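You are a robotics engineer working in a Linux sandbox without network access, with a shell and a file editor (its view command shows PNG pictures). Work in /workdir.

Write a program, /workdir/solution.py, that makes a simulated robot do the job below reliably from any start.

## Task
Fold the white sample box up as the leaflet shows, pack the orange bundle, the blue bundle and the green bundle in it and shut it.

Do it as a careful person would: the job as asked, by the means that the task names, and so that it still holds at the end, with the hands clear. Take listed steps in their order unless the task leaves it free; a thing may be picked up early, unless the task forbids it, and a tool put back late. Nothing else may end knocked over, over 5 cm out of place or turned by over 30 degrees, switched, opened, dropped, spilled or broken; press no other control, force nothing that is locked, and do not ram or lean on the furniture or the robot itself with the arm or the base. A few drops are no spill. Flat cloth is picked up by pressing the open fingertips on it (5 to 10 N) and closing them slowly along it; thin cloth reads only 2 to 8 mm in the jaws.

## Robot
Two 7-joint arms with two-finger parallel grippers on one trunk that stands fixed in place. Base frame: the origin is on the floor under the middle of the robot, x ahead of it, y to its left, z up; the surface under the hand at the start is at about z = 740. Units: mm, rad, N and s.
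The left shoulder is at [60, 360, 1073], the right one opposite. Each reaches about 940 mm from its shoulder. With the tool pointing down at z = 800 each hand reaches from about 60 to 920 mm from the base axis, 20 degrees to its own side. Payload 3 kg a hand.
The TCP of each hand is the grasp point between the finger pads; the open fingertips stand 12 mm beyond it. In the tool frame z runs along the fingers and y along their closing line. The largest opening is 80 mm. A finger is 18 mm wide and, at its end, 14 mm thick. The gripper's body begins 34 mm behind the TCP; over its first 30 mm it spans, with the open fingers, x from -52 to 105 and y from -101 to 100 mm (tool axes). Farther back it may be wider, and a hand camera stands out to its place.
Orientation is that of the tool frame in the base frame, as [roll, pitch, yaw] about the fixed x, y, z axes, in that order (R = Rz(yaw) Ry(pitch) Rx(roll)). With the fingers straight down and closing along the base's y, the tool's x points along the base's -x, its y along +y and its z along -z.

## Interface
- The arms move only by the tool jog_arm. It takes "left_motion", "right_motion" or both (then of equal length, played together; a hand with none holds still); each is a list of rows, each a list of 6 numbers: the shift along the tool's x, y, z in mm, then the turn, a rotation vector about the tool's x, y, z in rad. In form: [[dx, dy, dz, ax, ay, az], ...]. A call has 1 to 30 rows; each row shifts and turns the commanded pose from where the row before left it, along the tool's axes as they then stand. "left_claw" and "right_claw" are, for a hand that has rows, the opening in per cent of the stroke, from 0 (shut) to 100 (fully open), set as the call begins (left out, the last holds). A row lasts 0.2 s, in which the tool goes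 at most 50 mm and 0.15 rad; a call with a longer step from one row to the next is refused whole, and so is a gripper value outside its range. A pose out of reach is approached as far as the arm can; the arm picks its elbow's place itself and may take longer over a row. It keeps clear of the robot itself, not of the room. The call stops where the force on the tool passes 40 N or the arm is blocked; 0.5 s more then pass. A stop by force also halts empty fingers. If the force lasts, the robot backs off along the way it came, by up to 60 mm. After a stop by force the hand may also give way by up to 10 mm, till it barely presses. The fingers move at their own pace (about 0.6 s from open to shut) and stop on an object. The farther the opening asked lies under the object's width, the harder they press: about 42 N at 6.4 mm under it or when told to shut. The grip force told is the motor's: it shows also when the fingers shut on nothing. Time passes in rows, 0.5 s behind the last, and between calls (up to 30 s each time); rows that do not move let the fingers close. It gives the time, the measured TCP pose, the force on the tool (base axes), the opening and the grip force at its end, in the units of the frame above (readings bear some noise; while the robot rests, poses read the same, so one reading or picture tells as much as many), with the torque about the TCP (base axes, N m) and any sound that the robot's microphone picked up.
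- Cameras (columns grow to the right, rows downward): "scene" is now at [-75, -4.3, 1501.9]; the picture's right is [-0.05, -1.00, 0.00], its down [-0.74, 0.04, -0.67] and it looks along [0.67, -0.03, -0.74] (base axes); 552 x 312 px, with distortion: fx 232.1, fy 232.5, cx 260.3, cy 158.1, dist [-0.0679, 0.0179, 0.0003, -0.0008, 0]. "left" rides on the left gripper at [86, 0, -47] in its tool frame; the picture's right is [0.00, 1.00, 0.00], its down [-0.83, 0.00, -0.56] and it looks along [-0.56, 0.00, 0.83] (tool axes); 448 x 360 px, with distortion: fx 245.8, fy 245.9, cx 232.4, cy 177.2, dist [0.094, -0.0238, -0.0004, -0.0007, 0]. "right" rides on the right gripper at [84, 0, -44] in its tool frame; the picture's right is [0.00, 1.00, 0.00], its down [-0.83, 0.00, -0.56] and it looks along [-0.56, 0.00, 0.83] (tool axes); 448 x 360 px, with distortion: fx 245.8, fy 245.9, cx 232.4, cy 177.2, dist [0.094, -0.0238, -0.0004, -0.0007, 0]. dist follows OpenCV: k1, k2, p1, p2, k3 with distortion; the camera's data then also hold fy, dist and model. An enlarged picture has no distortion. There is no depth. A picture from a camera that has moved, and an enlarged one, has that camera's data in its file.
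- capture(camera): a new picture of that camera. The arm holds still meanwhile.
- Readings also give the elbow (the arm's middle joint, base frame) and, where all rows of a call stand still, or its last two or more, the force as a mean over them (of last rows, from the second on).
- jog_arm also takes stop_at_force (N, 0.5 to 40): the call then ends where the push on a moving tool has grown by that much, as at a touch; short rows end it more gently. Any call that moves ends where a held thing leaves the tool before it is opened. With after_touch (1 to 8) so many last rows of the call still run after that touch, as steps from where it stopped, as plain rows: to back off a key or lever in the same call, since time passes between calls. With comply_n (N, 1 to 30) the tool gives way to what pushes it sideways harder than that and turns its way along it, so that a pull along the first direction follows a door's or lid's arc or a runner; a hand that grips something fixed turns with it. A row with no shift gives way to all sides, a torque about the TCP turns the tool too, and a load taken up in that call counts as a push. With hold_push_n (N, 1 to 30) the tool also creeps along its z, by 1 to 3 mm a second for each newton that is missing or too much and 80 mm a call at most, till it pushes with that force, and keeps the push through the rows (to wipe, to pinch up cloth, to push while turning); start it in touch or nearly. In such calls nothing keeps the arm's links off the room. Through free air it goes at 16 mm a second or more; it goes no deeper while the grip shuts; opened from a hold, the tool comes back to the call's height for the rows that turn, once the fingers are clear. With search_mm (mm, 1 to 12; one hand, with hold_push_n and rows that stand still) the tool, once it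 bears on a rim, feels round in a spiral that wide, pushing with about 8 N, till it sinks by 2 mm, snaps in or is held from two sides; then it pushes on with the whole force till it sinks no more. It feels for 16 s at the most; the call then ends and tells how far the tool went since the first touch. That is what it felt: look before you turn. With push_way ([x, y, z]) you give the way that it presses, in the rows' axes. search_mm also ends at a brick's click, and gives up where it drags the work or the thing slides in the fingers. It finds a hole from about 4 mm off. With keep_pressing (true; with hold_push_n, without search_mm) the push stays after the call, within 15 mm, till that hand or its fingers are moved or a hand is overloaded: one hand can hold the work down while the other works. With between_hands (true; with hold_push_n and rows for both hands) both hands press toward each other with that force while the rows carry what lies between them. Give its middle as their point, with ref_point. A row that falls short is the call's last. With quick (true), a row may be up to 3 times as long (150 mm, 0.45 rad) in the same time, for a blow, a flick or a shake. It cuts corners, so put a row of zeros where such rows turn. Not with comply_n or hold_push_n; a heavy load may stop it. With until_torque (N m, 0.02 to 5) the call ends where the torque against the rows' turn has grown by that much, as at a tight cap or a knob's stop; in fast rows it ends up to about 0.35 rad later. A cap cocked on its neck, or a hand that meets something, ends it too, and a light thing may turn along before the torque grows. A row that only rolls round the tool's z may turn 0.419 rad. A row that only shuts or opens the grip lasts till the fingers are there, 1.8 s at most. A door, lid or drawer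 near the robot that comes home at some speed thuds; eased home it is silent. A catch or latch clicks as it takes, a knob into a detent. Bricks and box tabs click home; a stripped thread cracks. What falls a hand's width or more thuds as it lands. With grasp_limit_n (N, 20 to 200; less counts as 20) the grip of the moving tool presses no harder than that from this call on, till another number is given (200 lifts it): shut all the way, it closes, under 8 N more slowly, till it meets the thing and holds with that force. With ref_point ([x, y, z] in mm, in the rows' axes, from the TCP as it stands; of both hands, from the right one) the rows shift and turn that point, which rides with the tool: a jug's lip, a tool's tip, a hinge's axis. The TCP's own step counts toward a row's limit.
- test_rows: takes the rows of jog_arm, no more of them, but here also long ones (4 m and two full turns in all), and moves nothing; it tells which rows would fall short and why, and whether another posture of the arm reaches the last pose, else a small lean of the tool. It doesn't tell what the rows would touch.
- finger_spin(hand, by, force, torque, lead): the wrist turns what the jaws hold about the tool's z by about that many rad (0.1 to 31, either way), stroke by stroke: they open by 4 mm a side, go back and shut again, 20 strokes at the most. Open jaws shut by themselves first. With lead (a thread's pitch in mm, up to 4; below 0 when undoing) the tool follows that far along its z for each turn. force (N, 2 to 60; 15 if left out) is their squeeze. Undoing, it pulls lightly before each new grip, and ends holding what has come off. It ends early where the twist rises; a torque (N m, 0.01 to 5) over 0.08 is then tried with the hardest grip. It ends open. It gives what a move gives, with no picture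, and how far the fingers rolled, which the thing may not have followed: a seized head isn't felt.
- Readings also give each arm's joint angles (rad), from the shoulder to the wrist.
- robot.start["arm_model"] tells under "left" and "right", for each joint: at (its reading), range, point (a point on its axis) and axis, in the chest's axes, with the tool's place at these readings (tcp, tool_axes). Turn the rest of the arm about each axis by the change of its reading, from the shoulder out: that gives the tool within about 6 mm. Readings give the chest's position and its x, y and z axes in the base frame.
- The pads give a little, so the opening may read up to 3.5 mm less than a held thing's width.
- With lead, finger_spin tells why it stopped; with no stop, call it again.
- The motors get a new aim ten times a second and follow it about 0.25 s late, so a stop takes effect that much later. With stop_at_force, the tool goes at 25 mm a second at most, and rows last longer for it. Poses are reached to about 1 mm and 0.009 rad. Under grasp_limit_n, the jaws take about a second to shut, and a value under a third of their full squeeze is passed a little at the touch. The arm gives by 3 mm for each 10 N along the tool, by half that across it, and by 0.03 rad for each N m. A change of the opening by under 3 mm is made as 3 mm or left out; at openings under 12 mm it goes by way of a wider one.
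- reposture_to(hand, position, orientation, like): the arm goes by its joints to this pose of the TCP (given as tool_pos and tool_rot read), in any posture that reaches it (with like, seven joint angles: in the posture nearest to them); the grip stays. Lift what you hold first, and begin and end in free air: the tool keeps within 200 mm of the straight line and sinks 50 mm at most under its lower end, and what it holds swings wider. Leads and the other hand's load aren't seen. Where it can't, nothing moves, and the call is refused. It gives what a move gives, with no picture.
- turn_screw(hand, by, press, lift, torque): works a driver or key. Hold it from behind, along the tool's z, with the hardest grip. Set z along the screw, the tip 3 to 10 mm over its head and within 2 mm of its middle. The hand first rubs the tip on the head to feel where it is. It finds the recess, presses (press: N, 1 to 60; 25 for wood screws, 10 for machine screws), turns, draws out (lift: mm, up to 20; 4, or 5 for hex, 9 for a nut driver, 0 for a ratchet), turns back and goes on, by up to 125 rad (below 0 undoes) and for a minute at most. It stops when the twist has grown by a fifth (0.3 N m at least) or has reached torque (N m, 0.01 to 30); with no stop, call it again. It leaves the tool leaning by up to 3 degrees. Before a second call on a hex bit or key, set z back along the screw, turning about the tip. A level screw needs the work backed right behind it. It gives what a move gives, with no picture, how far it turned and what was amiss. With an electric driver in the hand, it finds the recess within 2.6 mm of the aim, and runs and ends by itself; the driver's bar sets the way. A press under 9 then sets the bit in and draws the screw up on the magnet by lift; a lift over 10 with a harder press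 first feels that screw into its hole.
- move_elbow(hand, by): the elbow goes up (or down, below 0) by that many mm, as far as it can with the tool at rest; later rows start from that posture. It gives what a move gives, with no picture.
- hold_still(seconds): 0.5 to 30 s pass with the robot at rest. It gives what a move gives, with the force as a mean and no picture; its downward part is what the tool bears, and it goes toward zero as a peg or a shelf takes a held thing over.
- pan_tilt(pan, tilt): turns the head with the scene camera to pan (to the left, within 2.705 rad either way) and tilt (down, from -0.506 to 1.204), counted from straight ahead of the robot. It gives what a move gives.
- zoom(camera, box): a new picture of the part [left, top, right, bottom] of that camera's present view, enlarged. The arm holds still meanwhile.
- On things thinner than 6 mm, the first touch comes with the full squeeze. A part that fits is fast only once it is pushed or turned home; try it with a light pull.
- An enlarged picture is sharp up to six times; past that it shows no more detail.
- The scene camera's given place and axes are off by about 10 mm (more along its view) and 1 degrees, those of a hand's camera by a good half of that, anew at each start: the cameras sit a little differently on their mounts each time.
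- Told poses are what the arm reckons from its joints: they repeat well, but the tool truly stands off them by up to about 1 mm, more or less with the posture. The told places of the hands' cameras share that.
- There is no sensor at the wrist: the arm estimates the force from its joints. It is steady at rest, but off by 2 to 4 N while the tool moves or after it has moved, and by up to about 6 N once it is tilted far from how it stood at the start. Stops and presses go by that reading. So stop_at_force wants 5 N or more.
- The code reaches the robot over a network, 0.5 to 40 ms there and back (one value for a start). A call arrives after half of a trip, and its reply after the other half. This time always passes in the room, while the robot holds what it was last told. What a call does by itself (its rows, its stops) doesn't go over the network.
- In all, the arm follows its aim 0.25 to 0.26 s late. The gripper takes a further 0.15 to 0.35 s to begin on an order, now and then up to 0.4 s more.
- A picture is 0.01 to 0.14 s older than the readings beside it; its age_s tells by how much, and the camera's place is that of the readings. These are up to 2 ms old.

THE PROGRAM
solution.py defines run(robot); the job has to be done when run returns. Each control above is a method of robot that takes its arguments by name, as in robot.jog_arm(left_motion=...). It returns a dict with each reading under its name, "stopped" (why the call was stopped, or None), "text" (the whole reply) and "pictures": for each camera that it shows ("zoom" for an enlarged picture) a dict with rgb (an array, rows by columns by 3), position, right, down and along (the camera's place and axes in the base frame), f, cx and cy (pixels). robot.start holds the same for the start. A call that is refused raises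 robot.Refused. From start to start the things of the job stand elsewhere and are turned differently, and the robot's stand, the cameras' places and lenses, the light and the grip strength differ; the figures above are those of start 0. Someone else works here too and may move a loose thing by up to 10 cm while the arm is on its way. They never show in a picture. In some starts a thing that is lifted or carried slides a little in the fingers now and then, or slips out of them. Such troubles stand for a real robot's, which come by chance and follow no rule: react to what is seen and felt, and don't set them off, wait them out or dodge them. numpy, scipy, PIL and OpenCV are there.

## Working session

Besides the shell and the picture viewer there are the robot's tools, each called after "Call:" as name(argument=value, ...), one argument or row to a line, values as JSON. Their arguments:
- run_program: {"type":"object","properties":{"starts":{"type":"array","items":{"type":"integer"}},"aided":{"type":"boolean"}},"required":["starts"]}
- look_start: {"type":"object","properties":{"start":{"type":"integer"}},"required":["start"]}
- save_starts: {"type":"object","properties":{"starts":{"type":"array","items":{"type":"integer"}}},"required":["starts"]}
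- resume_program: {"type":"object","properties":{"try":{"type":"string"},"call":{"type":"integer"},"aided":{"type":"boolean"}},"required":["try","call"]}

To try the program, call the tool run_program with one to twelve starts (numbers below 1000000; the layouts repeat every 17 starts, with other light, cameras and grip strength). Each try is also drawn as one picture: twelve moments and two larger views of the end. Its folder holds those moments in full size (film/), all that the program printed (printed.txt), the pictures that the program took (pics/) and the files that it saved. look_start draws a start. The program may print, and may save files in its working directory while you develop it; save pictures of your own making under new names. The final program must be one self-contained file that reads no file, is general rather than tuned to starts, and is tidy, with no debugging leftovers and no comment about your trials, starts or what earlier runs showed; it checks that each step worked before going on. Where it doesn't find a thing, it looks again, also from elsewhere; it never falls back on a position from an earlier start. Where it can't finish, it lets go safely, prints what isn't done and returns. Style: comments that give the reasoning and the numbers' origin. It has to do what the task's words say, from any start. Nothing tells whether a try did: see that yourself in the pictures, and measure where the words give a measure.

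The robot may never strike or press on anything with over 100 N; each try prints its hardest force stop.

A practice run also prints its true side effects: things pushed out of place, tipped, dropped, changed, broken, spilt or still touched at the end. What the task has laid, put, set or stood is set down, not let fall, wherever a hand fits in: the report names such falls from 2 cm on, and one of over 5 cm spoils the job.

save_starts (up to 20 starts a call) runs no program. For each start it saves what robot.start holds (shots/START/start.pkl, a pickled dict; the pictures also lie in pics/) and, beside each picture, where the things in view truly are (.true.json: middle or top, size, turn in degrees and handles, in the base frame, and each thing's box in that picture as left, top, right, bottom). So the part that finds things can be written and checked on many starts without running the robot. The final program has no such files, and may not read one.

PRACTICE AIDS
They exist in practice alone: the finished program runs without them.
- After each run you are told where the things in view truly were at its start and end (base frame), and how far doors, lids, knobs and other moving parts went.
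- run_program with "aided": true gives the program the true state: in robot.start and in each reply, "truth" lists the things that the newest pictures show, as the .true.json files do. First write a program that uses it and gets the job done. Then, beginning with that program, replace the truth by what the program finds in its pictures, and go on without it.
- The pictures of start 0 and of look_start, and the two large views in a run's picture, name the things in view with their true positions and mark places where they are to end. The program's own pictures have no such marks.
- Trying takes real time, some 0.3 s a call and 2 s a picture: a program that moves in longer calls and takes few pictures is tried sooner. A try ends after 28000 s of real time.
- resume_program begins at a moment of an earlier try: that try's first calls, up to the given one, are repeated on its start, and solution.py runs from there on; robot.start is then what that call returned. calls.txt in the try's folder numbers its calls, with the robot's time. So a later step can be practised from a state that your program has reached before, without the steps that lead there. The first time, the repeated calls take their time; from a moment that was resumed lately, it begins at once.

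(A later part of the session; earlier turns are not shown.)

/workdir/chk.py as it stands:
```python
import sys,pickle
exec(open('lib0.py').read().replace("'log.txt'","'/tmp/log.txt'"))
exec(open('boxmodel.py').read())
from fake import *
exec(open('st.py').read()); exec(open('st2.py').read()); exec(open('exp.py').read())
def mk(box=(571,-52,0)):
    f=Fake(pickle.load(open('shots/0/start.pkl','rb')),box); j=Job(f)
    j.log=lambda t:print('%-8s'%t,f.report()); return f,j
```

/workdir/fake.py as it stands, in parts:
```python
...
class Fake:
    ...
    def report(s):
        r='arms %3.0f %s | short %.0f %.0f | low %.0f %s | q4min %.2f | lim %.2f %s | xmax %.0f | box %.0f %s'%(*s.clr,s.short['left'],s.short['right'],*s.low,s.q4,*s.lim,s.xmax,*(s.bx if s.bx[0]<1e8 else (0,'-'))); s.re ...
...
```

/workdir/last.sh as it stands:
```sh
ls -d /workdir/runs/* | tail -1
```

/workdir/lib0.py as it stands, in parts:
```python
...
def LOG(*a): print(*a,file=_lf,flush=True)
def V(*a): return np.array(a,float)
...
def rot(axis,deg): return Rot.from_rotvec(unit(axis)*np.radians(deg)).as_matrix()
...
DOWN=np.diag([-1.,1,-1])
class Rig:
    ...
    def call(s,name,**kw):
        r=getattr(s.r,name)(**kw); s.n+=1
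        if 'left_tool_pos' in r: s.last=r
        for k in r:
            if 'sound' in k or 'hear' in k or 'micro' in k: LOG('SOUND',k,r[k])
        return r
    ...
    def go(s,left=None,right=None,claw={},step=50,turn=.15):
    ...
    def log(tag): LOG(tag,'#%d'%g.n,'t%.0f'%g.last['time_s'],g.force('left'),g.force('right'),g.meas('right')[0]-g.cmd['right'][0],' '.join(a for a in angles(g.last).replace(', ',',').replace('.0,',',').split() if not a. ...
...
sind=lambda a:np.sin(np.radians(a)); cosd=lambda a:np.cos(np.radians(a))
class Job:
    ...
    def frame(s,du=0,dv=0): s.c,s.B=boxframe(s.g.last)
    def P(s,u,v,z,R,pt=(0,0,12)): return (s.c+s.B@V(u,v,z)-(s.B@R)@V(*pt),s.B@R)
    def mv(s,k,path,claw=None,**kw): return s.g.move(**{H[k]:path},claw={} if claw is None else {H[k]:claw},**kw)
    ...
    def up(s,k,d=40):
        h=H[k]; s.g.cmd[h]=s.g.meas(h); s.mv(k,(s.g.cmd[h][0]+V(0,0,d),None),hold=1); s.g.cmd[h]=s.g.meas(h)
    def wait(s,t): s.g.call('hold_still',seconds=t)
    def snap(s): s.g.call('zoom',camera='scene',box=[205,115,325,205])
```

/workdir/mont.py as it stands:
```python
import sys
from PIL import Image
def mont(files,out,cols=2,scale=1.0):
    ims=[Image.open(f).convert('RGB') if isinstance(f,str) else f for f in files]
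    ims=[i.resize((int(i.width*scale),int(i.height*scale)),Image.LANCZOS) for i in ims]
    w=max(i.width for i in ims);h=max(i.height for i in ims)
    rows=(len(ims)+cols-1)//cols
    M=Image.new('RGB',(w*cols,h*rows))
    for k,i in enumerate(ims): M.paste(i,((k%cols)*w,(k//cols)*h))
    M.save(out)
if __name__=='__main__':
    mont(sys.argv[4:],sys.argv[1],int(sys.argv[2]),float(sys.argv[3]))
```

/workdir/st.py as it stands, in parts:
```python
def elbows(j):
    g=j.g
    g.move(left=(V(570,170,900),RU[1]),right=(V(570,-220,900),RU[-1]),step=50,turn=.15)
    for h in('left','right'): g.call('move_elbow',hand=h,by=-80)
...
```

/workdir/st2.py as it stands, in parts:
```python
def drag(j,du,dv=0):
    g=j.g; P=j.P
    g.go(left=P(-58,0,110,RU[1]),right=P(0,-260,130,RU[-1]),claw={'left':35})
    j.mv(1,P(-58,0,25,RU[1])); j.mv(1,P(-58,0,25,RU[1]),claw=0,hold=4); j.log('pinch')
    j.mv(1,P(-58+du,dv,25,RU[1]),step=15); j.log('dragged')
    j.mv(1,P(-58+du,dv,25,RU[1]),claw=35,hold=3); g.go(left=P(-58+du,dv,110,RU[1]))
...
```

Call:
resume_program(
  try="031_start0",
  call=166,
  aided=true,
)

```text
start 0: the program ran to its end; ended at 373 s after 20 calls; force stops 0; side effects: none; picture: runs/032_start0/film.png
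truly, at the start (base frame, mm): white sample box middle [571.0, -52.0, 741.0], turned -90.0 degrees; orange bundle middle [721.0, 168.0, 748.0], turned 3.0 degrees; white sample box inside top [573.0, -52.0, 743.0], turned -90.0 degrees; blue bundle middle [612.0, -315.0, 748.0], turned 14.0 degrees; green bundle middle [671.0, 251.0, 748.0], turned 5.0 degrees; black thumb nut middle [650.0, 358.0, 747.0], turned -90.0 degrees; white sample box right front ear middle [484.0, -205.0, 741.0], turned to -0.0 degrees (shut 90.0, open 0.0); black thumb nut middle [720.0, 358.0, 747.0], turned -90.0 degrees; white sample box right side middle [571.0, -205.0, 741.0], turned to 0.0 degrees (shut 90.0, open 0.0); clamp bar middle [720.0, 415.0, 744.0], turned 0.0 degrees; scrap tray middle [540.0, 460.0, 752.0], turned -90.0 degrees; black thumb nut middle [790.0, 358.0, 747.0], turned -90.0 degrees; wire staple middle [600.0, -405.0, 757.0], turned -90.0 degrees; white sample box right back ear middle [659.0, -205.0, 741.0], turned to 0.0 degrees (shut 90.0, open 0.0); white sample box front wall middle [483.0, -52.0, 741.0], turned to -0.0 degrees (shut 90.0, open 0.0); wire staple middle [645.0, -405.0, 757.0], turned -90.0 degrees
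truly, at the end (base frame, mm): white sample box middle [499.0, -52.0, 741.0], turned -91.0 degrees; orange bundle middle [504.0, -53.0, 751.0], turned -91.0 degrees; white sample box inside top [501.0, -52.0, 743.0], turned -91.0 degrees; blue bundle middle [503.0, -52.0, 767.0], turned 89.0 degrees; green bundle middle [504.0, 21.0, 796.0], turned -90.0 degrees; white sample box right side middle [498.0, -179.0, 768.0], turned to 90.3 degrees (shut 90.0, open 0.0); white sample box left side middle [500.0, 74.0, 768.0], turned to 90.6 degrees (shut 90.0, open 0.0); white sample box left back ear middle [560.0, 44.0, 768.0], turned to 86.0 degrees (shut 90.0, open 0.0); white sample box right back ear middle [558.0, -150.0, 768.0], turned to 85.5 degrees (shut 90.0, open 0.0); wire staple middle [600.0, -405.0, 757.0], turned -90.0 degrees; wire staple middle [645.0, -405.0, 757.0], turned -90.0 degrees; white sample box left lid wing middle [675.0, 65.0, 761.0], turned to 96.3 degrees (shut 90.0, open 0.0); white sample box right lid wing middle [672.0, -175.0, 761.0], turned to 95.3 degrees (shut 90.0, open 0.0); white sample box wall top middle [440.0, -52.0, 795.0], turned to 83.7 degrees (shut 90.0, open 0.0); white sample box inner wall middle [444.0, -52.0, 769.0], turned to 95.5 degrees (shut 90.0, open 0.0); white sample box front wall middle [437.0, -52.0, 768.0], turned to 89.5 degrees (shut 90.0, open 0.0)
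truly, parts that move: white sample box right front ear turns from 90 (shut) to 0 (open) degrees: -0 at the start, -0 to -0 on the way, -0 at the end; white sample box right side turns from 90 (shut) to 0 (open) degrees: 0 at the start, 0 to 90.3 on the way, 90.3 at the end; white sample box right back ear turns from 90 (shut) to 0 (open) degrees: 0 at the start, 0 to 85.6 on the way, 85.5 at the end; white sample box front wall turns from 90 (shut) to 0 (open) degrees: -0 at the start, -0 to 89.5 on the way, 89.5 at the end; white sample box right lid wing turns from 90 (shut) to 0 (open) degrees: 95.3 at the start, 95.3 to 95.3 on the way, 95.3 at the end; white sample box left lid wing turns from 90 (shut) to 0 (open) degrees: 96.3 at the start, 96.3 to 96.3 on the way, 96.3 at the end; white sample box lid turns from 90 (shut) to 0 (open) degrees: 0 at the start, 0 to 0 on the way, 0 at the end; white sample box back wall turns from 90 (shut) to 0 (open) degrees: -0 at the start, -0 to -0 on the way, 0 at the end
```

```bash
cd /workdir && D=$(./last.sh) && cat $D/log.txt; ls $D/pics | tail -20; python3 mont.py v/a.png 3 1 $(ls $D/pics/*left.png | tail -3)
```

```text
start [('orange bundle', [504.0, -53.0, 751.0], -91.0), ('blue bundle', [503.0, -52.0, 767.0], 89.0), ('green bundle', [671.0, 251.0, 748.0], 5.0)]
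above [('orange bundle', [504.0, -53.0, 751.0], -91.0), ('blue bundle', [503.0, -52.0, 767.0], 89.0), ('green bundle', [671.0, 251.0, 748.0], 5.0)]
down [('orange bundle', [504.0, -53.0, 751.0], -91.0), ('blue bundle', [503.0, -52.0, 767.0], 89.0), ('green bundle', [609.0, 243.0, 748.0], 5.0)]
43.7
shut [('orange bundle', [504.0, -53.0, 751.0], -91.0), ('blue bundle', [503.0, -52.0, 767.0], 89.0), ('green bundle', [598.0, 244.0, 748.0], 7.0)]
lifted [('orange bundle', [504.0, -53.0, 751.0], -91.0), ('blue bundle', [503.0, -52.0, 767.0], 89.0), ('green bundle', [598.0, 244.0, 858.0], 7.0)]
 #10 t=363.0 | l [670.  251.3 868.5] err [-1.   0.3  0.5] F [-1.1 -0.2 -1.2] o 43.7 | r [ 495.  -281.6  953.1] err [ 0.4 -0.9  0.7] F [-0.6  1.1  0.1] o 55.7
over [('orange bundle', [504.0, -53.0, 751.0], -91.0), ('blue bundle', [503.0, -52.0, 767.0], 89.0), ('green bundle', [504.0, 21.0, 861.0], -89.0)]
 #13 t=366.5 | l [504.4 -52.6 871.4] err [ 1.4 -0.5 -0.6] F [-2.6  1.1  0.3] o 43.7 | r [ 495.2 -281.5  953.1] err [ 0.6 -0.8  0.7] F [-0.8  1.  -0.1] o 55.7
set #15 t368 [-3.1  0.2 12.6] [-0.6  1.3 -0.1] [ 0.4 -0.9  0.7] FW=89.5 LB=86.0 LS=90.6 RB=85.5 RS=90.3 RW=95.3 TK=102.7 WT=83.7 box=([499,-52,741.0],-91,0)
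end [('orange bundle', [504.0, -53.0, 751.0], -91.0), ('blue bundle', [503.0, -52.0, 767.0], 89.0), ('green bundle', [504.0, 21.0, 796.0], -90.0)]
[{"name": "white sample box","centre": [499.0,-52.0,741.0],"size": [253.0,123.0,3.0],"yaw": -91.0,"tilt": 0,"foot_top_z": [740.0,743.0]},{"name": "orange bundle","centre": [504.0,-53.0,751.0],"size": [222.0,44.0,16.0],"yaw": -91.0,"tilt": 0,"foot_top_z": [743.0,759.0]},{"name": "white sample box inside","top": [501.0,-52.0,743.0],"size": [226.0,86.0],"yaw": -91.0},{"name": "blue bundle","centre": [503.0,-52.0,767.0],"size": [222.0,44.0,16.0],"yaw": 89.0,"tilt": 0,"foot_top_z": [759.0,775.0]},{"name": "green bundle","centre": [504.0,21.0,796.0],"size": [222.0,44.0,16.0],"yaw": -90.0,"tilt": 7,"foot_top_z": [775.0,817.0]},{"name": "white sample box right side","centre": [498.0,-179.0,768.0],"moves": "turns","axis": [-1.0,0.01,0.0],"pivot": [498.0,-179.0,741.0],"now": 90.3,"shut_open": [90.0,0.0]},{"name": "white sample box left side","centre": [500.0,74.0,768.0],"moves": "turns","axis": [1.0,-0.01,0.0],"pivot": [500.0,74.0,741.0],"now": 90.6,"shut_open": [90.0,0.0]},{"name": "white sample box left back ear","centre": [560.0,44.0,768.0],"handles": [[562.0,21.0,757.0]],"moves": "turns","axis": [0.0,0.01,-1.0],"pivot": [559.0,73.0,769.0],"now": 86.0,"shut_open": [90.0,0.0]},{"name": "white sample box right back ear","centre": [558.0,-150.0,768.0],"handles": [[560.0,-128.0,763.0]],"moves": "turns","axis": [0.0,0.01,1.0],"pivot": [556.0,-179.0,769.0],"now": 85.5,"shut_open": [90.0,0.0]},{"name": "wire staple","centre": [600.0,-405.0,757.0],"size": [51.0,3.0,21.0],"yaw": -90.0,"tilt": 0,"foot_top_z": [746.0,767.0]},{"name": "white sample box left lid wing","centre": [675.0,65.0,761.0],"handles": [[687.0,63.0,778.0]],"moves": "turns","axis":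 [1.0,-0.01,0.0],"pivot": [672.0,68.0,742.0],"now": 96.3,"shut_open": [90.0,0.0]},{"name": "white sample box right lid wing","centre": [672.0,-175.0,761.0],"handles": [[685.0,-173.0,778.0]],"moves": "turns","axis": [-1.0,0.01,0.0],"pivot": [669.0,-176.0,742.0],"now": 95.3,"shut_open": [90.0,0.0]},{"name": "white sample box wall top","centre": [440.0,-52.0,795.0],"moves": "turns","axis": [0.01,1.0,0.0],"pivot": [437.0,-52.0,794.0],"now": 83.7,"shut_open": [90.0,0.0]},{"name": "white sample box inner wall","centre": [444.0,-52.0,769.0],"handles": [[445.0,-52.0,751.0]],"moves": "turns","axis": [0.01,1.0,0.0],"pivot": [444.0,-52.0,795.0],"now": 95.5,"shut_open": [90.0,0.0]},{"name": "white sample box front wall","centre": [437.0,-52.0,768.0],"moves": "turns","axis": [0.01,1.0,0.0],"pivot": [437.0,-52.0,741.0],"now": 89.5,"shut_open": [90.0,0.0]},{"name": "black thumb nut","centre": [650.0,358.0,747.0],"size": [26.0,26.0,15.0],"yaw": -90.0,"tilt": 0,"foot_top_z": [740.0,755.0]}]
210_left.json
210_left.png
212_scene.json
212_scene.png
214_scene.json
214_scene.png
216_scene.json
216_scene.png
217_left.json
217_left.png
219_scene.json
219_scene.png
220_left.json
220_left.png
224_scene.json
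224_scene.png
225_zoom.json
225_zoom.png
226_scene.json
226_scene.png
```

View /workdir/v/a.png

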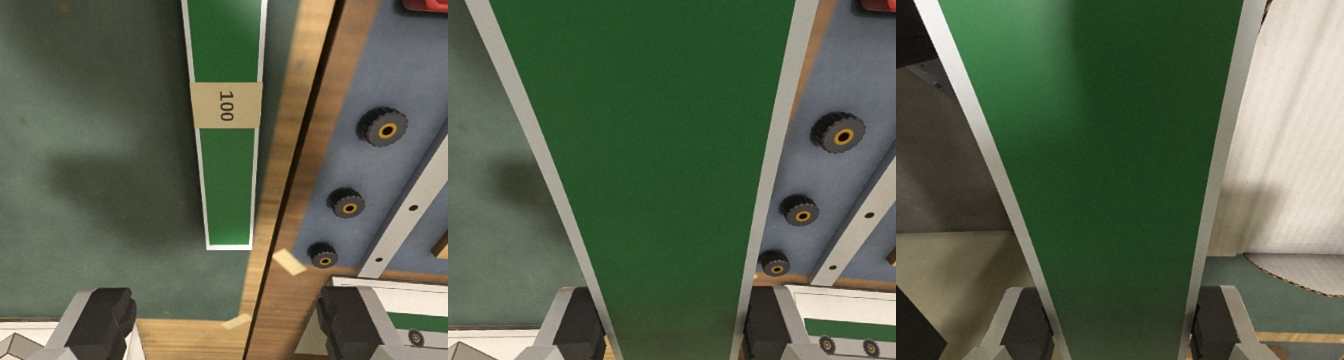

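```bash
cd /workdir
cat > exp.py <<'EOF'
def bl(g,tag):
    r=g.call('capture',camera='scene'); LOG(tag,[(t['name'],t['centre'],t['yaw']) for t in r['truth'] if 'bundle' in t['name'] and 'goal' not in t['name']])
    return {t['name']:t for t in r['truth']}
def run(robot):
    j=Job(robot); g=j.g; P=j.P
    s=1; i=2
    for k in range(3):
        t=bl(g,'start')['green bundle']
        R=rot(Z,(t['yaw']+90)%180-90)@DOWN; p=V(*t['centre'][:2],740+6+12)
        j.mv(s,(p+V(0,0,80),R),claw=80,step=50,turn=.15)
        j.mv(s,(p,R))
        r=j.mv(s,(p,R),claw=0,hold=5,grasp_limit_n=25); t2=bl(g,'shut')['green bundle']
        if np.linalg.norm(V(*t2['centre'])-V(*t['centre']))<3: break
        j.mv(s,(p,R),claw=80,hold=3); g.go(left=(p+V(0,0,80),R))
    g.call('capture',camera='left')
    j.mv(s,(p+V(0,0,110),R)); z=max(3+16*i+6,12); g.call('capture',camera='left')
    j.mv(s,P(4,0,120,RU[s]),step=40); g.call('capture',camera='left')
    j.mv(s,[P(4,0,z+10,RU[s]),P(4,0,z,RU[s])],step=15); j.log('set')
    j.mv(s,P(4,0,z,RU[s]),claw=56/.8,hold=3,grasp_limit_n=200)
    r=j.mv(s,[P(4,0,120,RU[s]),P(0,s*230,200,RU[s])],step=50); bl(g,'end'); j.snap()
EOF
cat lib0.py st.py st2.py exp.py > solution.py
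```

```text
(no output)
```

Call:
resume_program(
  try="031_start0",
  call=166,
  aided=true,
)

```text
start 0: the program ran to its end; ended at 379 s after 22 calls; force stops 0; side effects: none; picture: runs/033_start0/film.png
truly, at the start (base frame, mm): white sample box middle [571.0, -52.0, 741.0], turned -90.0 degrees; orange bundle middle [721.0, 168.0, 748.0], turned 3.0 degrees; white sample box inside top [573.0, -52.0, 743.0], turned -90.0 degrees; blue bundle middle [612.0, -315.0, 748.0], turned 14.0 degrees; green bundle middle [671.0, 251.0, 748.0], turned 5.0 degrees; black thumb nut middle [650.0, 358.0, 747.0], turned -90.0 degrees; white sample box right front ear middle [484.0, -205.0, 741.0], turned to -0.0 degrees (shut 90.0, open 0.0); black thumb nut middle [720.0, 358.0, 747.0], turned -90.0 degrees; white sample box right side middle [571.0, -205.0, 741.0], turned to 0.0 degrees (shut 90.0, open 0.0); clamp bar middle [720.0, 415.0, 744.0], turned 0.0 degrees; scrap tray middle [540.0, 460.0, 752.0], turned -90.0 degrees; black thumb nut middle [790.0, 358.0, 747.0], turned -90.0 degrees; wire staple middle [600.0, -405.0, 757.0], turned -90.0 degrees; white sample box right back ear middle [659.0, -205.0, 741.0], turned to 0.0 degrees (shut 90.0, open 0.0); white sample box front wall middle [483.0, -52.0, 741.0], turned to -0.0 degrees (shut 90.0, open 0.0); wire staple middle [645.0, -405.0, 757.0], turned -90.0 degrees
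truly, at the end (base frame, mm): white sample box middle [499.0, -52.0, 741.0], turned -91.0 degrees; orange bundle middle [504.0, -53.0, 751.0], turned -91.0 degrees; white sample box inside top [501.0, -52.0, 743.0], turned -91.0 degrees; blue bundle middle [503.0, -52.0, 767.0], turned 89.0 degrees; green bundle middle [504.0, -51.0, 783.0], turned -90.0 degrees; white sample box right side middle [498.0, -179.0, 768.0], turned to 90.3 degrees (shut 90.0, open 0.0); white sample box left side middle [500.0, 74.0, 768.0], turned to 90.6 degrees (shut 90.0, open 0.0); white sample box right back ear middle [558.0, -150.0, 768.0], turned to 85.5 degrees (shut 90.0, open 0.0); white sample box left back ear middle [560.0, 44.0, 768.0], turned to 86.0 degrees (shut 90.0, open 0.0); wire staple middle [600.0, -405.0, 757.0], turned -90.0 degrees; wire staple middle [645.0, -405.0, 757.0], turned -90.0 degrees; white sample box left lid wing middle [675.0, 65.0, 761.0], turned to 96.3 degrees (shut 90.0, open 0.0); white sample box right lid wing middle [672.0, -175.0, 761.0], turned to 95.3 degrees (shut 90.0, open 0.0); white sample box wall top middle [440.0, -52.0, 795.0], turned to 83.7 degrees (shut 90.0, open 0.0); white sample box inner wall middle [444.0, -52.0, 769.0], turned to 95.5 degrees (shut 90.0, open 0.0); white sample box front wall middle [437.0, -52.0, 768.0], turned to 89.5 degrees (shut 90.0, open 0.0)
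truly, parts that move: white sample box right front ear turns from 90 (shut) to 0 (open) degrees: -0 at the start, -0 to -0 on the way, -0 at the end; white sample box right side turns from 90 (shut) to 0 (open) degrees: 0 at the start, 0 to 90.3 on the way, 90.3 at the end; white sample box right back ear turns from 90 (shut) to 0 (open) degrees: 0 at the start, 0 to 85.5 on the way, 85.5 at the end; white sample box front wall turns from 90 (shut) to 0 (open) degrees: -0 at the start, -0 to 89.5 on the way, 89.5 at the end; white sample box left side turns from 90 (shut) to 0 (open) degrees: 90.6 at the start, 90.6 to 90.6 on the way, 90.6 at the end; white sample box left back ear turns from 90 (shut) to 0 (open) degrees: 86 at the start, 86 to 86 on the way, 86 at the end; white sample box left lid wing turns from 90 (shut) to 0 (open) degrees: 96.3 at the start, 96.3 to 96.3 on the way, 96.3 at the end; white sample box wall top turns from 90 (shut) to 0 (open) degrees: 83.7 at the start, 83.7 to 83.7 on the way, 83.7 at the end
```

```bash
cd /workdir && D=$(./last.sh) && cat $D/log.txt; tail -3 $D/calls.txt; python3 mont.py v/a.png 2 1 $(ls $D/pics/*left.png | tail -3) $(ls $D/pics/*zoom.png | tail -1)
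```

```text
start [('orange bundle', [504.0, -53.0, 751.0], -91.0), ('blue bundle', [503.0, -52.0, 767.0], 89.0), ('green bundle', [671.0, 251.0, 748.0], 5.0)]
shut [('orange bundle', [504.0, -53.0, 751.0], -91.0), ('blue bundle', [503.0, -52.0, 767.0], 89.0), ('green bundle', [598.0, 244.0, 748.0], 7.0)]
start [('orange bundle', [504.0, -53.0, 751.0], -91.0), ('blue bundle', [503.0, -52.0, 767.0], 89.0), ('green bundle', [598.0, 244.0, 748.0], 7.0)]
shut [('orange bundle', [504.0, -53.0, 751.0], -91.0), ('blue bundle', [503.0, -52.0, 767.0], 89.0), ('green bundle', [597.0, 245.0, 748.0], 7.0)]
set #18 t375 [-2.2  1.1  1.1] [-1.1  2.4  0.3] [ 0.6 -1.   0.7] FW=89.5 IW=95.5 LB=86.0 LS=90.6 LW=96.3 RB=85.5 RS=90.3 RW=95.3 WT=83.7 box=([499,-52,741.0],-91,0)
end [('orange bundle', [504.0, -53.0, 751.0], -91.0), ('blue bundle', [503.0, -52.0, 767.0], 89.0), ('green bundle', [504.0, -51.0, 783.0], -90.0)]
186 378.9 s jog_arm
187 379.0 s capture
188 379.0 s zoom
```

View /workdir/v/a.png

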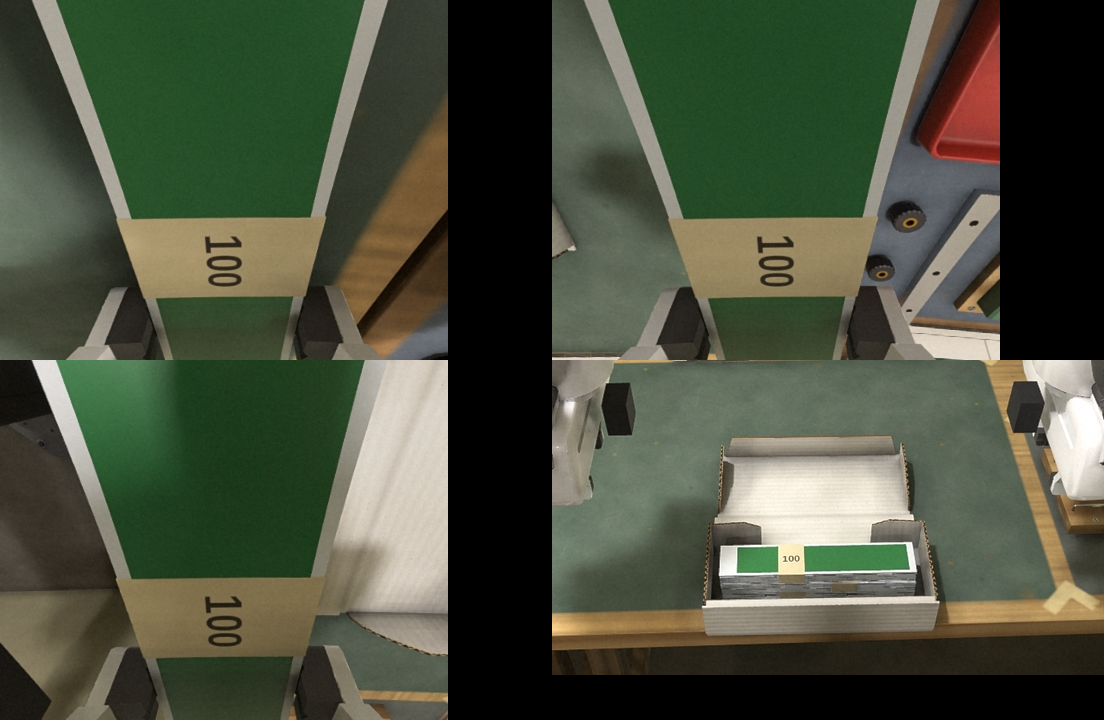

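View /workdir/runs/033_start0/film.png

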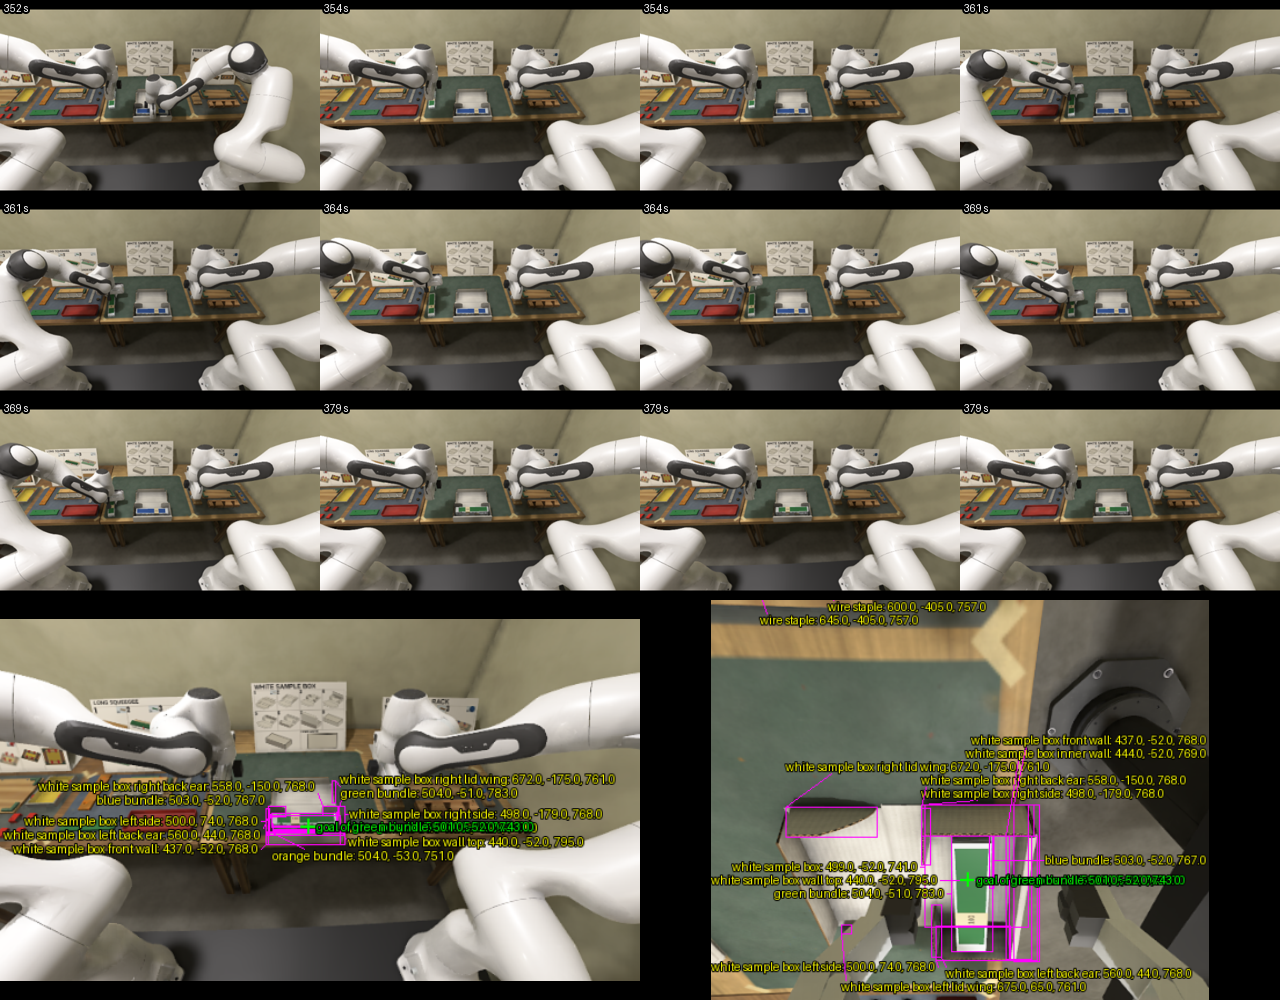

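```bash
cd /workdir
cat > exp.py <<'EOF'
def lid(j,v=-70):
    g=j.g; P=j.P
    Rh=rot(Y,-25)@DOWN
    R,pt=rot(X,15)@RU[-1],(6,13.5,12)
    g.go(left=P(-63,85,120,Rh),right=P(240,v,100,R,pt),claw={'left':40,'right':0})
    g.go(left=P(-63,85,70,Rh),right=P(240,v,8,R,pt))
    j.mv(1,[P(-63,85,56.5+d,Rh) for d in(5,1,-3)])
    j.mv(1,g.cmd['left'],hold=3,hold_push_n=25,keep_pressing=True,push_way=list(Rh.T@V(0,0,-1))); j.log('press')
    L=167.6; push=5
    j.mv(-1,[P(61.4+L+6,v,0,R,pt),P(61.4+L-push,v,0,R,pt)],step=4); j.log('edge')
    for aa in((1,2,4,7),(11,16,22),(28,34,41),(48,56)):
        j.mv(-1,[P(61.4+(L-push)*cosd(a),v,(L-6)*sind(a),R,pt) for a in aa]); j.log('a%d'%aa[-1])
    j.snap()
    def bw(b,r=148): return P(61.4+r*cosd(b)+1.5*sind(b),v,1.5+r*sind(b)-1.5*cosd(b),R,pt)
    def at(b,r=95): return P(61.4-r*sind(b)+1.5*cosd(b),v,54.6+r*cosd(b)+1.5*sind(b),R,pt)
    for b in(70,80,90): j.mv(-1,bw(b),step=12); j.log('bw%d'%b)
    for b in(10,20,30,40,50,58): j.mv(-1,at(b),step=12); j.log('l%d'%b)
    j.snap()
    j.up(1,30); g.go(left=P(-100,200,150,Rh))
    for b in(62,66,70,75,80,85,90,92): j.mv(-1,at(b),step=5); j.log('l%d'%b)
    j.snap(); j.wait(8); j.log('held')
    for b in(85,75,60): j.mv(-1,at(b),step=8); j.log('l%d'%b)
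    j.snap()
def run(robot):
    j=Job(robot); g=j.g; P=j.P
    j.frame(); drag(j,25); g.call('capture',camera='scene'); j.frame(); j.log('dragged')
    lid(j)
EOF
cat > t.py <<'EOF'
exec(open('chk.py').read()); LOG=lambda *a:0
f,j=mk((524,-52,0)); elbows(j); f.report(); lid(j)
EOF
python3 t.py; cat lib0.py st.py st2.py exp.py > solution.py
```

```text
press    arms 201 nub/bulge | short 0 0 | low 36 rcam | q4min 1.20 | lim 0.05 l7 | xmax 885 | box 0 -
edge     arms 193 body/bulge | short 0 0 | low 28 rcam | q4min 1.21 | lim 0.05 l7 | xmax 884 | box 0 -
a7       arms 194 body/bulge | short 0 0 | low 31 rcam | q4min 1.30 | lim 0.05 l7 | xmax 869 | box 0 -
a22      arms 199 nub/bulge | short 0 0 | low 59 rcam | q4min 1.35 | lim 0.05 l7 | xmax 867 | box 0 -
a41      arms 186 body/body | short 0 0 | low 60 lcam | q4min 1.47 | lim 0.05 l7 | xmax 850 | box 0 -
a56      arms 168 body/body | short 0 0 | low 60 lcam | q4min 1.65 | lim 0.05 l7 | xmax 816 | box 0 -
bw70     arms 139 body/body | short 0 0 | low 60 lcam | q4min 1.77 | lim 0.05 l7 | xmax 788 | box 0 -
bw80     arms 118 nub/body | short 0 0 | low 60 lcam | q4min 1.92 | lim 0.05 l7 | xmax 751 | box 0 -
bw90     arms  98 nub/body | short 0 0 | low 60 lcam | q4min 2.01 | lim 0.05 l7 | xmax 726 | box 0 -
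l10      arms  85 nub/body | short 0 0 | low 60 lcam | q4min 2.10 | lim 0.05 l7 | xmax 700 | box 0 -
l20      arms  73 nub/body | short 0 0 | low 60 lcam | q4min 2.16 | lim 0.05 l7 | xmax 684 | box 0 -
l30      arms  62 nub/body | short 0 0 | low 60 lcam | q4min 2.21 | lim 0.05 l7 | xmax 668 | box 0 -
l40      arms  53 nub/body | short 0 0 | low 60 lcam | q4min 2.25 | lim 0.05 l7 | xmax 654 | box 0 -
l50      arms  46 nub/body | short 0 0 | low 60 lcam | q4min 2.29 | lim 0.05 l7 | xmax 641 | box 0 -
l58      arms  43 nub/body | short 0 0 | low 60 lcam | q4min 2.32 | lim 0.05 l7 | xmax 631 | box 0 -
l62      arms  42 body/body | short 0 0 | low 90 lcam | q4min 2.33 | lim 0.13 l7 | xmax 627 | box 0 -
l66      arms 162 body/black | short 0 0 | low 122 rcam | q4min 2.34 | lim 0.23 l4 | xmax 622 | box 0 -
l70      arms 162 body/black | short 0 0 | low 116 rcam | q4min 2.34 | lim 0.23 l4 | xmax 619 | box 0 -
l75      arms 162 body/black | short 0 0 | low 108 rcam | q4min 2.34 | lim 0.23 l4 | xmax 617 | box 0 -
l80      arms 163 body/black | short 0 0 | low 100 rcam | q4min 2.34 | lim 0.23 l4 | xmax 615 | box 0 -
l85      arms 164 body/black | short 0 0 | low 92 rcam | q4min 2.34 | lim 0.23 l4 | xmax 613 | box 0 -
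l90      arms 165 body/black | short 0 0 | low 84 rcam | q4min 2.33 | lim 0.23 l4 | xmax 612 | box 0 -
l92      arms 167 body/black | short 0 0 | low 81 rcam | q4min 2.33 | lim 0.23 l4 | xmax 612 | box 0 -
held     arms 1000000000  | short 0 0 | low 1000000000  | q4min 9.00 | lim 9.00  | xmax 0 | box 0 -
l85      arms 165 body/black | short 0 0 | low 86 rcam | q4min 2.34 | lim 0.23 l4 | xmax 612 | box 0 -
l75      arms 163 body/black | short 0 0 | low 98 rcam | q4min 2.34 | lim 0.23 l4 | xmax 615 | box 0 -
l60      arms 163 body/black | short 0 0 | low 114 rcam | q4min 2.33 | lim 0.23 l4 | xmax 625 | box 0 -
```

Call:
resume_program(
  try="033_start0",
  call=188,
  aided=true,
)

```text
start 0: the program ran to its end; ended at 431 s after 43 calls; force stops 0; side effects: none; picture: runs/034_start0/film.png
truly, at the start (base frame, mm): white sample box middle [571.0, -52.0, 741.0], turned -90.0 degrees; orange bundle middle [721.0, 168.0, 748.0], turned 3.0 degrees; white sample box inside top [573.0, -52.0, 743.0], turned -90.0 degrees; blue bundle middle [612.0, -315.0, 748.0], turned 14.0 degrees; green bundle middle [671.0, 251.0, 748.0], turned 5.0 degrees; black thumb nut middle [650.0, 358.0, 747.0], turned -90.0 degrees; white sample box right front ear middle [484.0, -205.0, 741.0], turned to -0.0 degrees (shut 90.0, open 0.0); black thumb nut middle [720.0, 358.0, 747.0], turned -90.0 degrees; white sample box right side middle [571.0, -205.0, 741.0], turned to 0.0 degrees (shut 90.0, open 0.0); clamp bar middle [720.0, 415.0, 744.0], turned 0.0 degrees; scrap tray middle [540.0, 460.0, 752.0], turned -90.0 degrees; black thumb nut middle [790.0, 358.0, 747.0], turned -90.0 degrees; wire staple middle [600.0, -405.0, 757.0], turned -90.0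 degrees; white sample box right back ear middle [659.0, -205.0, 741.0], turned to 0.0 degrees (shut 90.0, open 0.0); white sample box front wall middle [483.0, -52.0, 741.0], turned to -0.0 degrees (shut 90.0, open 0.0); wire staple middle [645.0, -405.0, 757.0], turned -90.0 degrees
truly, at the end (base frame, mm): white sample box middle [523.0, -54.0, 741.0], turned -91.0 degrees; orange bundle middle [528.0, -54.0, 751.0], turned -92.0 degrees; white sample box inside top [525.0, -54.0, 743.0], turned -91.0 degrees; blue bundle middle [527.0, -53.0, 767.0], turned 88.0 degrees; green bundle middle [528.0, -53.0, 783.0], turned -91.0 degrees; white sample box right side middle [520.0, -180.0, 768.0], turned to 90.3 degrees (shut 90.0, open 0.0); white sample box wall top middle [465.0, -52.0, 795.0], turned to 83.3 degrees (shut 90.0, open 0.0); white sample box right back ear middle [581.0, -152.0, 768.0], turned to 85.7 degrees (shut 90.0, open 0.0); white sample box inner wall middle [469.0, -52.0, 769.0], turned to 95.9 degrees (shut 90.0, open 0.0); white sample box front wall middle [461.0, -52.0, 768.0], turned to 89.5 degrees (shut 90.0, open 0.0); white sample box back wall middle [611.0, -56.0, 744.0], turned to 6.1 degrees (shut 90.0, open 0.0); white sample box left side middle [527.0, 72.0, 768.0], turned to 90.5 degrees (shut 90.0, open 0.0); white sample box left back ear middle [586.0, 42.0, 768.0], turned to 86.1 degrees (shut 90.0, open 0.0); white sample box lid middle [688.0, -58.0, 773.0], turned to 21.2 degrees (shut 90.0, open 0.0); white sample box lid flap middle [724.0, -59.0, 816.0], turned to 102.8 degrees (shut 90.0, open 0.0); white sample box left lid wing middle [685.0, 62.0, 791.0], turned to 96.3 degrees (shut 90.0, open 0.0)
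truly, parts that move: white sample box right front ear turns from 90 (shut) to 0 (open) degrees: -0 at the start, -0 to -0 on the way, -0 at the end; white sample box right side turns from 90 (shut) to 0 (open) degrees: 0 at the start, 0 to 90.3 on the way, 90.3 at the end; white sample box right back ear turns from 90 (shut) to 0 (open) degrees: 0 at the start, 0 to 85.7 on the way, 85.7 at the end; white sample box front wall turns from 90 (shut) to 0 (open) degrees: -0 at the start, -0 to 90.5 on the way, 89.5 at the end; white sample box left side turns from 90 (shut) to 0 (open) degrees: 90.6 at the start, 90.5 to 90.6 on the way, 90.5 at the end; white sample box left back ear turns from 90 (shut) to 0 (open) degrees: 86 at the start, 86 to 86.1 on the way, 86.1 at the end; white sample box left lid wing turns from 90 (shut) to 0 (open) degrees: 96.3 at the start, 96.3 to 96.3 on the way, 96.3 at the end; white sample box wall top turns from 90 (shut) to 0 (open) degrees: 83.7 at the start, 83.2 to 83.9 on the way, 83.3 at the end
```

```bash
cd /workdir && D=$(./last.sh) && cat $D/log.txt; tail -3 $D/calls.txt; python3 mont.py v/a.png 2 1 $(ls $D/pics/*zoom.png | tail -4)
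```

```text
pinch #3 t384 [-2.3  0.2  0.7] [-2.1  2.  -0.1] [-0.3 -0.9  0.5] FW=89.6 IW=96.6 LB=86.0 LS=90.6 RB=85.5 RS=90.3 RW=95.3 WT=83.9 box=([499,-53,741.0],-91,0)
dragged #4 t385 [-2.9  0.   0.3] [-2.1  2.1 -0.1] [-0.4 -1.   0.5] FW=89.7 IW=96.6 LB=86.0 LS=90.6 LW=96.3 RB=85.5 RS=90.3 WT=83.8 box=([524,-53,741.0],-91,0)
dragged #7 t387 [-1.4 -0.3  0.5] [-2.   2.3 -0.4] [ 0.  -0.7  0.4] FW=89.5 IW=95.9 LB=86.0 LS=90.6 RB=85.5 RS=90.3 RW=95.3 WT=83.2 box=([524,-53,741.0],-91,0)
press #11 t394 [-3.4  5.1 26. ] [-0.4  2.1 -0.8] [ 0.1 -2.5 -0.7] FW=89.8 IW=95.9 LB=86.0 LS=90.6 LW=96.3 RB=85.5 RW=95.3 TK=102.6 WT=83.2 box=([524,-53,741.0],-91,0)
edge #12 t396 [-3.7  5.6 26.3] [9.6 0.1 0.8] [ 3.  -4.6  1.6] FW=90.0 IW=95.9 LB=86.0 LS=90.6 LW=96.3 RB=85.5 RW=95.3 TK=111.5 WT=83.2 box=([523,-54,741.0],-91,0)
a7 #13 t397 [-3.2  5.1 26. ] [ 6.1 -1.1 -0.7] [ 2.  -4.9 -0.4] BW=3.7 FW=90.2 IW=95.9 LB=86.0 LID=3.6 LS=90.6 LW=96.3 RB=85.5 RW=95.3 TK=110.1 WT=83.2 box=([523,-54,741.0],-92,0)
a22 #14 t398 [-2.8  5.  25. ] [ 4.8 -2.4  0.7] [ 2.  -4.9 -0.1] BW=12.8 FW=90.3 IW=95.9 LB=86.0 LID=11.9 LS=90.6 LW=96.3 RB=85.5 RW=95.3 TK=106.3 WT=83.2 box=([523,-54,741.0],-92,0)
a41 #15 t399 [-3.3  4.6 23.2] [ 4.3 -2.5  2.2] [ 1.9 -4.5 -0.6] BW=24.4 FW=90.5 IW=95.9 LB=86.0 LID=22.3 LS=90.5 LW=96.3 RB=85.5 RW=95.3 TK=104.3 WT=83.2 box=([523,-54,741.0],-91,0)
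a56 #16 t400 [-3.2  5.2 22. ] [3.2 0.6 1.2] [-0.  -2.3 -1. ] BW=30.3 FW=90.5 IW=95.9 LB=86.1 LID=35.1 LS=90.5 LW=96.3 RB=85.7 RW=95.3 TK=103.7 WT=83.2 box=([523,-54,741.0],-91,0)
bw70 #18 t401 [-4.   5.6 26. ] [ 3.5  1.9 -0.3] [-0.4 -1.7 -0.8] BW=25.9 FW=90.5 IW=95.9 LB=86.1 LID=61.1 LS=90.5 LW=96.3 RB=85.7 RW=95.3 TK=103.7 WT=83.2 box=([523,-54,741.0],-91,0)
bw80 #19 t402 [-4.   5.4 25.6] [ 0.3  2.3 -0.1] [ 0.  -1.3 -1.4] BW=6.1 FW=90.5 IW=95.9 LB=86.1 LID=21.2 LS=90.5 RB=85.7 RS=90.3 RW=95.2 TK=102.8 WT=83.2 box=([523,-54,741.0],-91,0)
bw90 #20 t404 [-3.8  5.3 25.6] [2.4 3.5 0.1] [-0.  -1.3 -1.2] BW=6.1 FW=90.5 IW=95.9 LB=86.1 LID=21.2 LS=90.5 RB=85.7 RS=90.3 RW=95.2 TK=102.8 WT=83.2 box=([523,-54,741.0],-91,0)
l10 #21 t405 [-4.   4.1 25.9] [ 1.2  3.1 -0.3] [ 0.  -1.6 -0.4] BW=6.1 FW=90.5 IW=95.9 LB=86.1 LID=21.2 LS=90.5 RB=85.7 RS=90.3 RW=95.2 TK=102.8 WT=83.2 box=([523,-54,741.0],-91,0)
l20 #22 t406 [-3.5  4.9 25. ] [-0.5  2.1  0.1] [ 0.4 -0.8 -0.8] BW=6.1 FW=90.5 IW=95.9 LB=86.1 LID=21.2 LS=90.5 RB=85.7 RS=90.3 RW=95.2 TK=102.8 WT=83.2 box=([523,-54,741.0],-91,0)
l30 #23 t406 [-3.9  4.6 26. ] [-0.6  2.9 -1.4] [-0.4 -1.4 -0.9] BW=6.1 FW=90.5 IW=95.9 LB=86.1 LID=21.2 LS=90.5 RB=85.7 RS=90.3 RW=95.2 TK=102.8 WT=83.2 box=([523,-54,741.0],-91,0)
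l40 #24 t407 [-3.6  4.9 25.2] [-0.4  1.6 -0.1] [-0.8 -0.8 -0.9] BW=6.1 FW=90.5 IW=95.9 LB=86.1 LID=21.2 LS=90.5 RB=85.7 RS=90.3 RW=95.2 TK=102.8 WT=83.2 box=([523,-54,741.0],-91,0)
l50 #25 t408 [-3.8  4.9 25.5] [-0.5  2.4  0.9] [-0.4 -0.6 -0.2] BW=6.1 FW=90.5 IW=95.9 LB=86.1 LID=21.2 LS=90.5 RB=85.7 RS=90.3 RW=95.2 TK=102.8 WT=83.2 box=([523,-54,741.0],-91,0)
l58 #26 t409 [-4.   5.  26.1] [-0.1  2.7  1.8] [-0.3 -0.6 -0.9] BW=6.1 FW=90.5 IW=95.9 LB=86.1 LID=21.2 LS=90.5 RB=85.7 RS=90.3 RW=95.2 TK=102.8 WT=83.2 box=([523,-54,741.0],-91,0)
l62 #30 t412 [-0.9  0.6  0.4] [0.6 3.  0.9] [ 0.  -0.9 -1. ] BW=6.1 FW=89.5 IW=95.9 LB=86.1 LID=21.2 LS=90.5 LW=96.3 RB=85.7 RS=90.3 TK=102.8 WT=83.3 box=([523,-54,741.0],-91,0)
l66 #31 t413 [-0.8  0.6  0.4] [-0.3  2.9  0.6] [-0.4 -0.8 -0.8] BW=6.1 FW=89.5 IW=95.9 LB=86.1 LID=21.2 LS=90.5 LW=96.3 RB=85.7 RS=90.3 TK=102.8 WT=83.3 box=([523,-54,741.0],-91,0)
l70 #32 t414 [-0.8  0.6  0.5] [-0.4  2.5  1.4] [-0.4 -1.  -1. ] BW=6.1 FW=89.5 IW=95.9 LB=86.1 LID=21.2 LS=90.5 LW=96.3 RB=85.7 RS=90.3 TK=102.8 WT=83.3 box=([523,-54,741.0],-91,0)
l75 #33 t415 [-0.8  0.5  0.4] [-0.5  1.5  2.1] [-0.7 -0.8 -0.7] BW=6.1 FW=89.5 IW=95.9 LB=86.1 LID=21.2 LS=90.5 LW=96.3 RB=85.7 RS=90.3 TK=102.8 WT=83.3 box=([523,-54,741.0],-91,0)
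l80 #34 t416 [-0.7  0.5  0.4] [-0.4  2.   2.6] [-0.  -1.3 -0.7] BW=6.1 FW=89.5 IW=95.9 LB=86.1 LID=21.2 LS=90.5 LW=96.3 RB=85.7 RS=90.3 TK=102.8 WT=83.3 box=([523,-54,741.0],-91,0)
l85 #35 t417 [-0.8  0.5  0.5] [-1.1  2.1  2.7] [-0.2 -0.9 -0.9] BW=6.1 FW=89.5 IW=95.9 LB=86.1 LID=21.2 LS=90.5 LW=96.3 RB=85.7 RS=90.3 TK=102.8 WT=83.3 box=([523,-54,741.0],-91,0)
l90 #36 t418 [-0.9  0.5  0.5] [-0.2  2.6  3.1] [ 0.1 -1.5 -1.4] BW=6.1 FW=89.5 IW=95.9 LB=86.1 LID=21.2 LS=90.5 LW=96.3 RB=85.7 RS=90.3 TK=102.8 WT=83.3 box=([523,-54,741.0],-91,0)
l92 #37 t419 [-0.8  0.6  0.5] [-0.6  2.8  3.6] [ 0.1 -1.2 -0.7] BW=6.1 FW=89.5 IW=95.9 LB=86.1 LID=21.2 LS=90.5 LW=96.3 RB=85.7 RS=90.3 TK=102.8 WT=83.3 box=([523,-54,741.0],-91,0)
held #39 t427 [-0.9  0.5  0.5] [-0.4  2.9  3.5] [ 0.1 -1.3 -0.7] BW=6.1 FW=89.5 IW=95.9 LB=86.1 LID=21.2 LS=90.5 LW=96.3 RB=85.7 RS=90.3 TK=102.8 WT=83.3 box=([523,-54,741.0],-91,0)
l85 #40 t428 [-0.9  0.6  0.4] [-0.8  2.1  0.3] [-0.2 -0.8 -1.3] BW=6.1 FW=89.5 IW=95.9 LB=86.1 LID=21.2 LS=90.5 LW=96.3 RB=85.7 RS=90.3 TK=102.8 WT=83.3 box=([523,-54,741.0],-91,0)
l75 #41 t429 [-0.8  0.7  0.2] [-0.9  1.6 -0.5] [-0.6 -0.8 -1.2] BW=6.1 FW=89.5 IW=95.9 LB=86.1 LID=21.2 LS=90.5 LW=96.3 RB=85.7 RS=90.3 TK=102.8 WT=83.3 box=([523,-54,741.0],-91,0)
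l60 #42 t431 [-0.8  0.6  0.2] [-3.   1.3 -1.6] [-0.6 -1.3 -1.1] BW=6.1 FW=89.5 IW=95.9 LB=86.1 LID=21.2 LS=90.5 LW=96.3 RB=85.7 RS=90.3 TK=102.8 WT=83.3 box=([523,-54,741.0],-91,0)
229 429.4 s jog_arm
230 430.7 s jog_arm
231 430.7 s zoom
```

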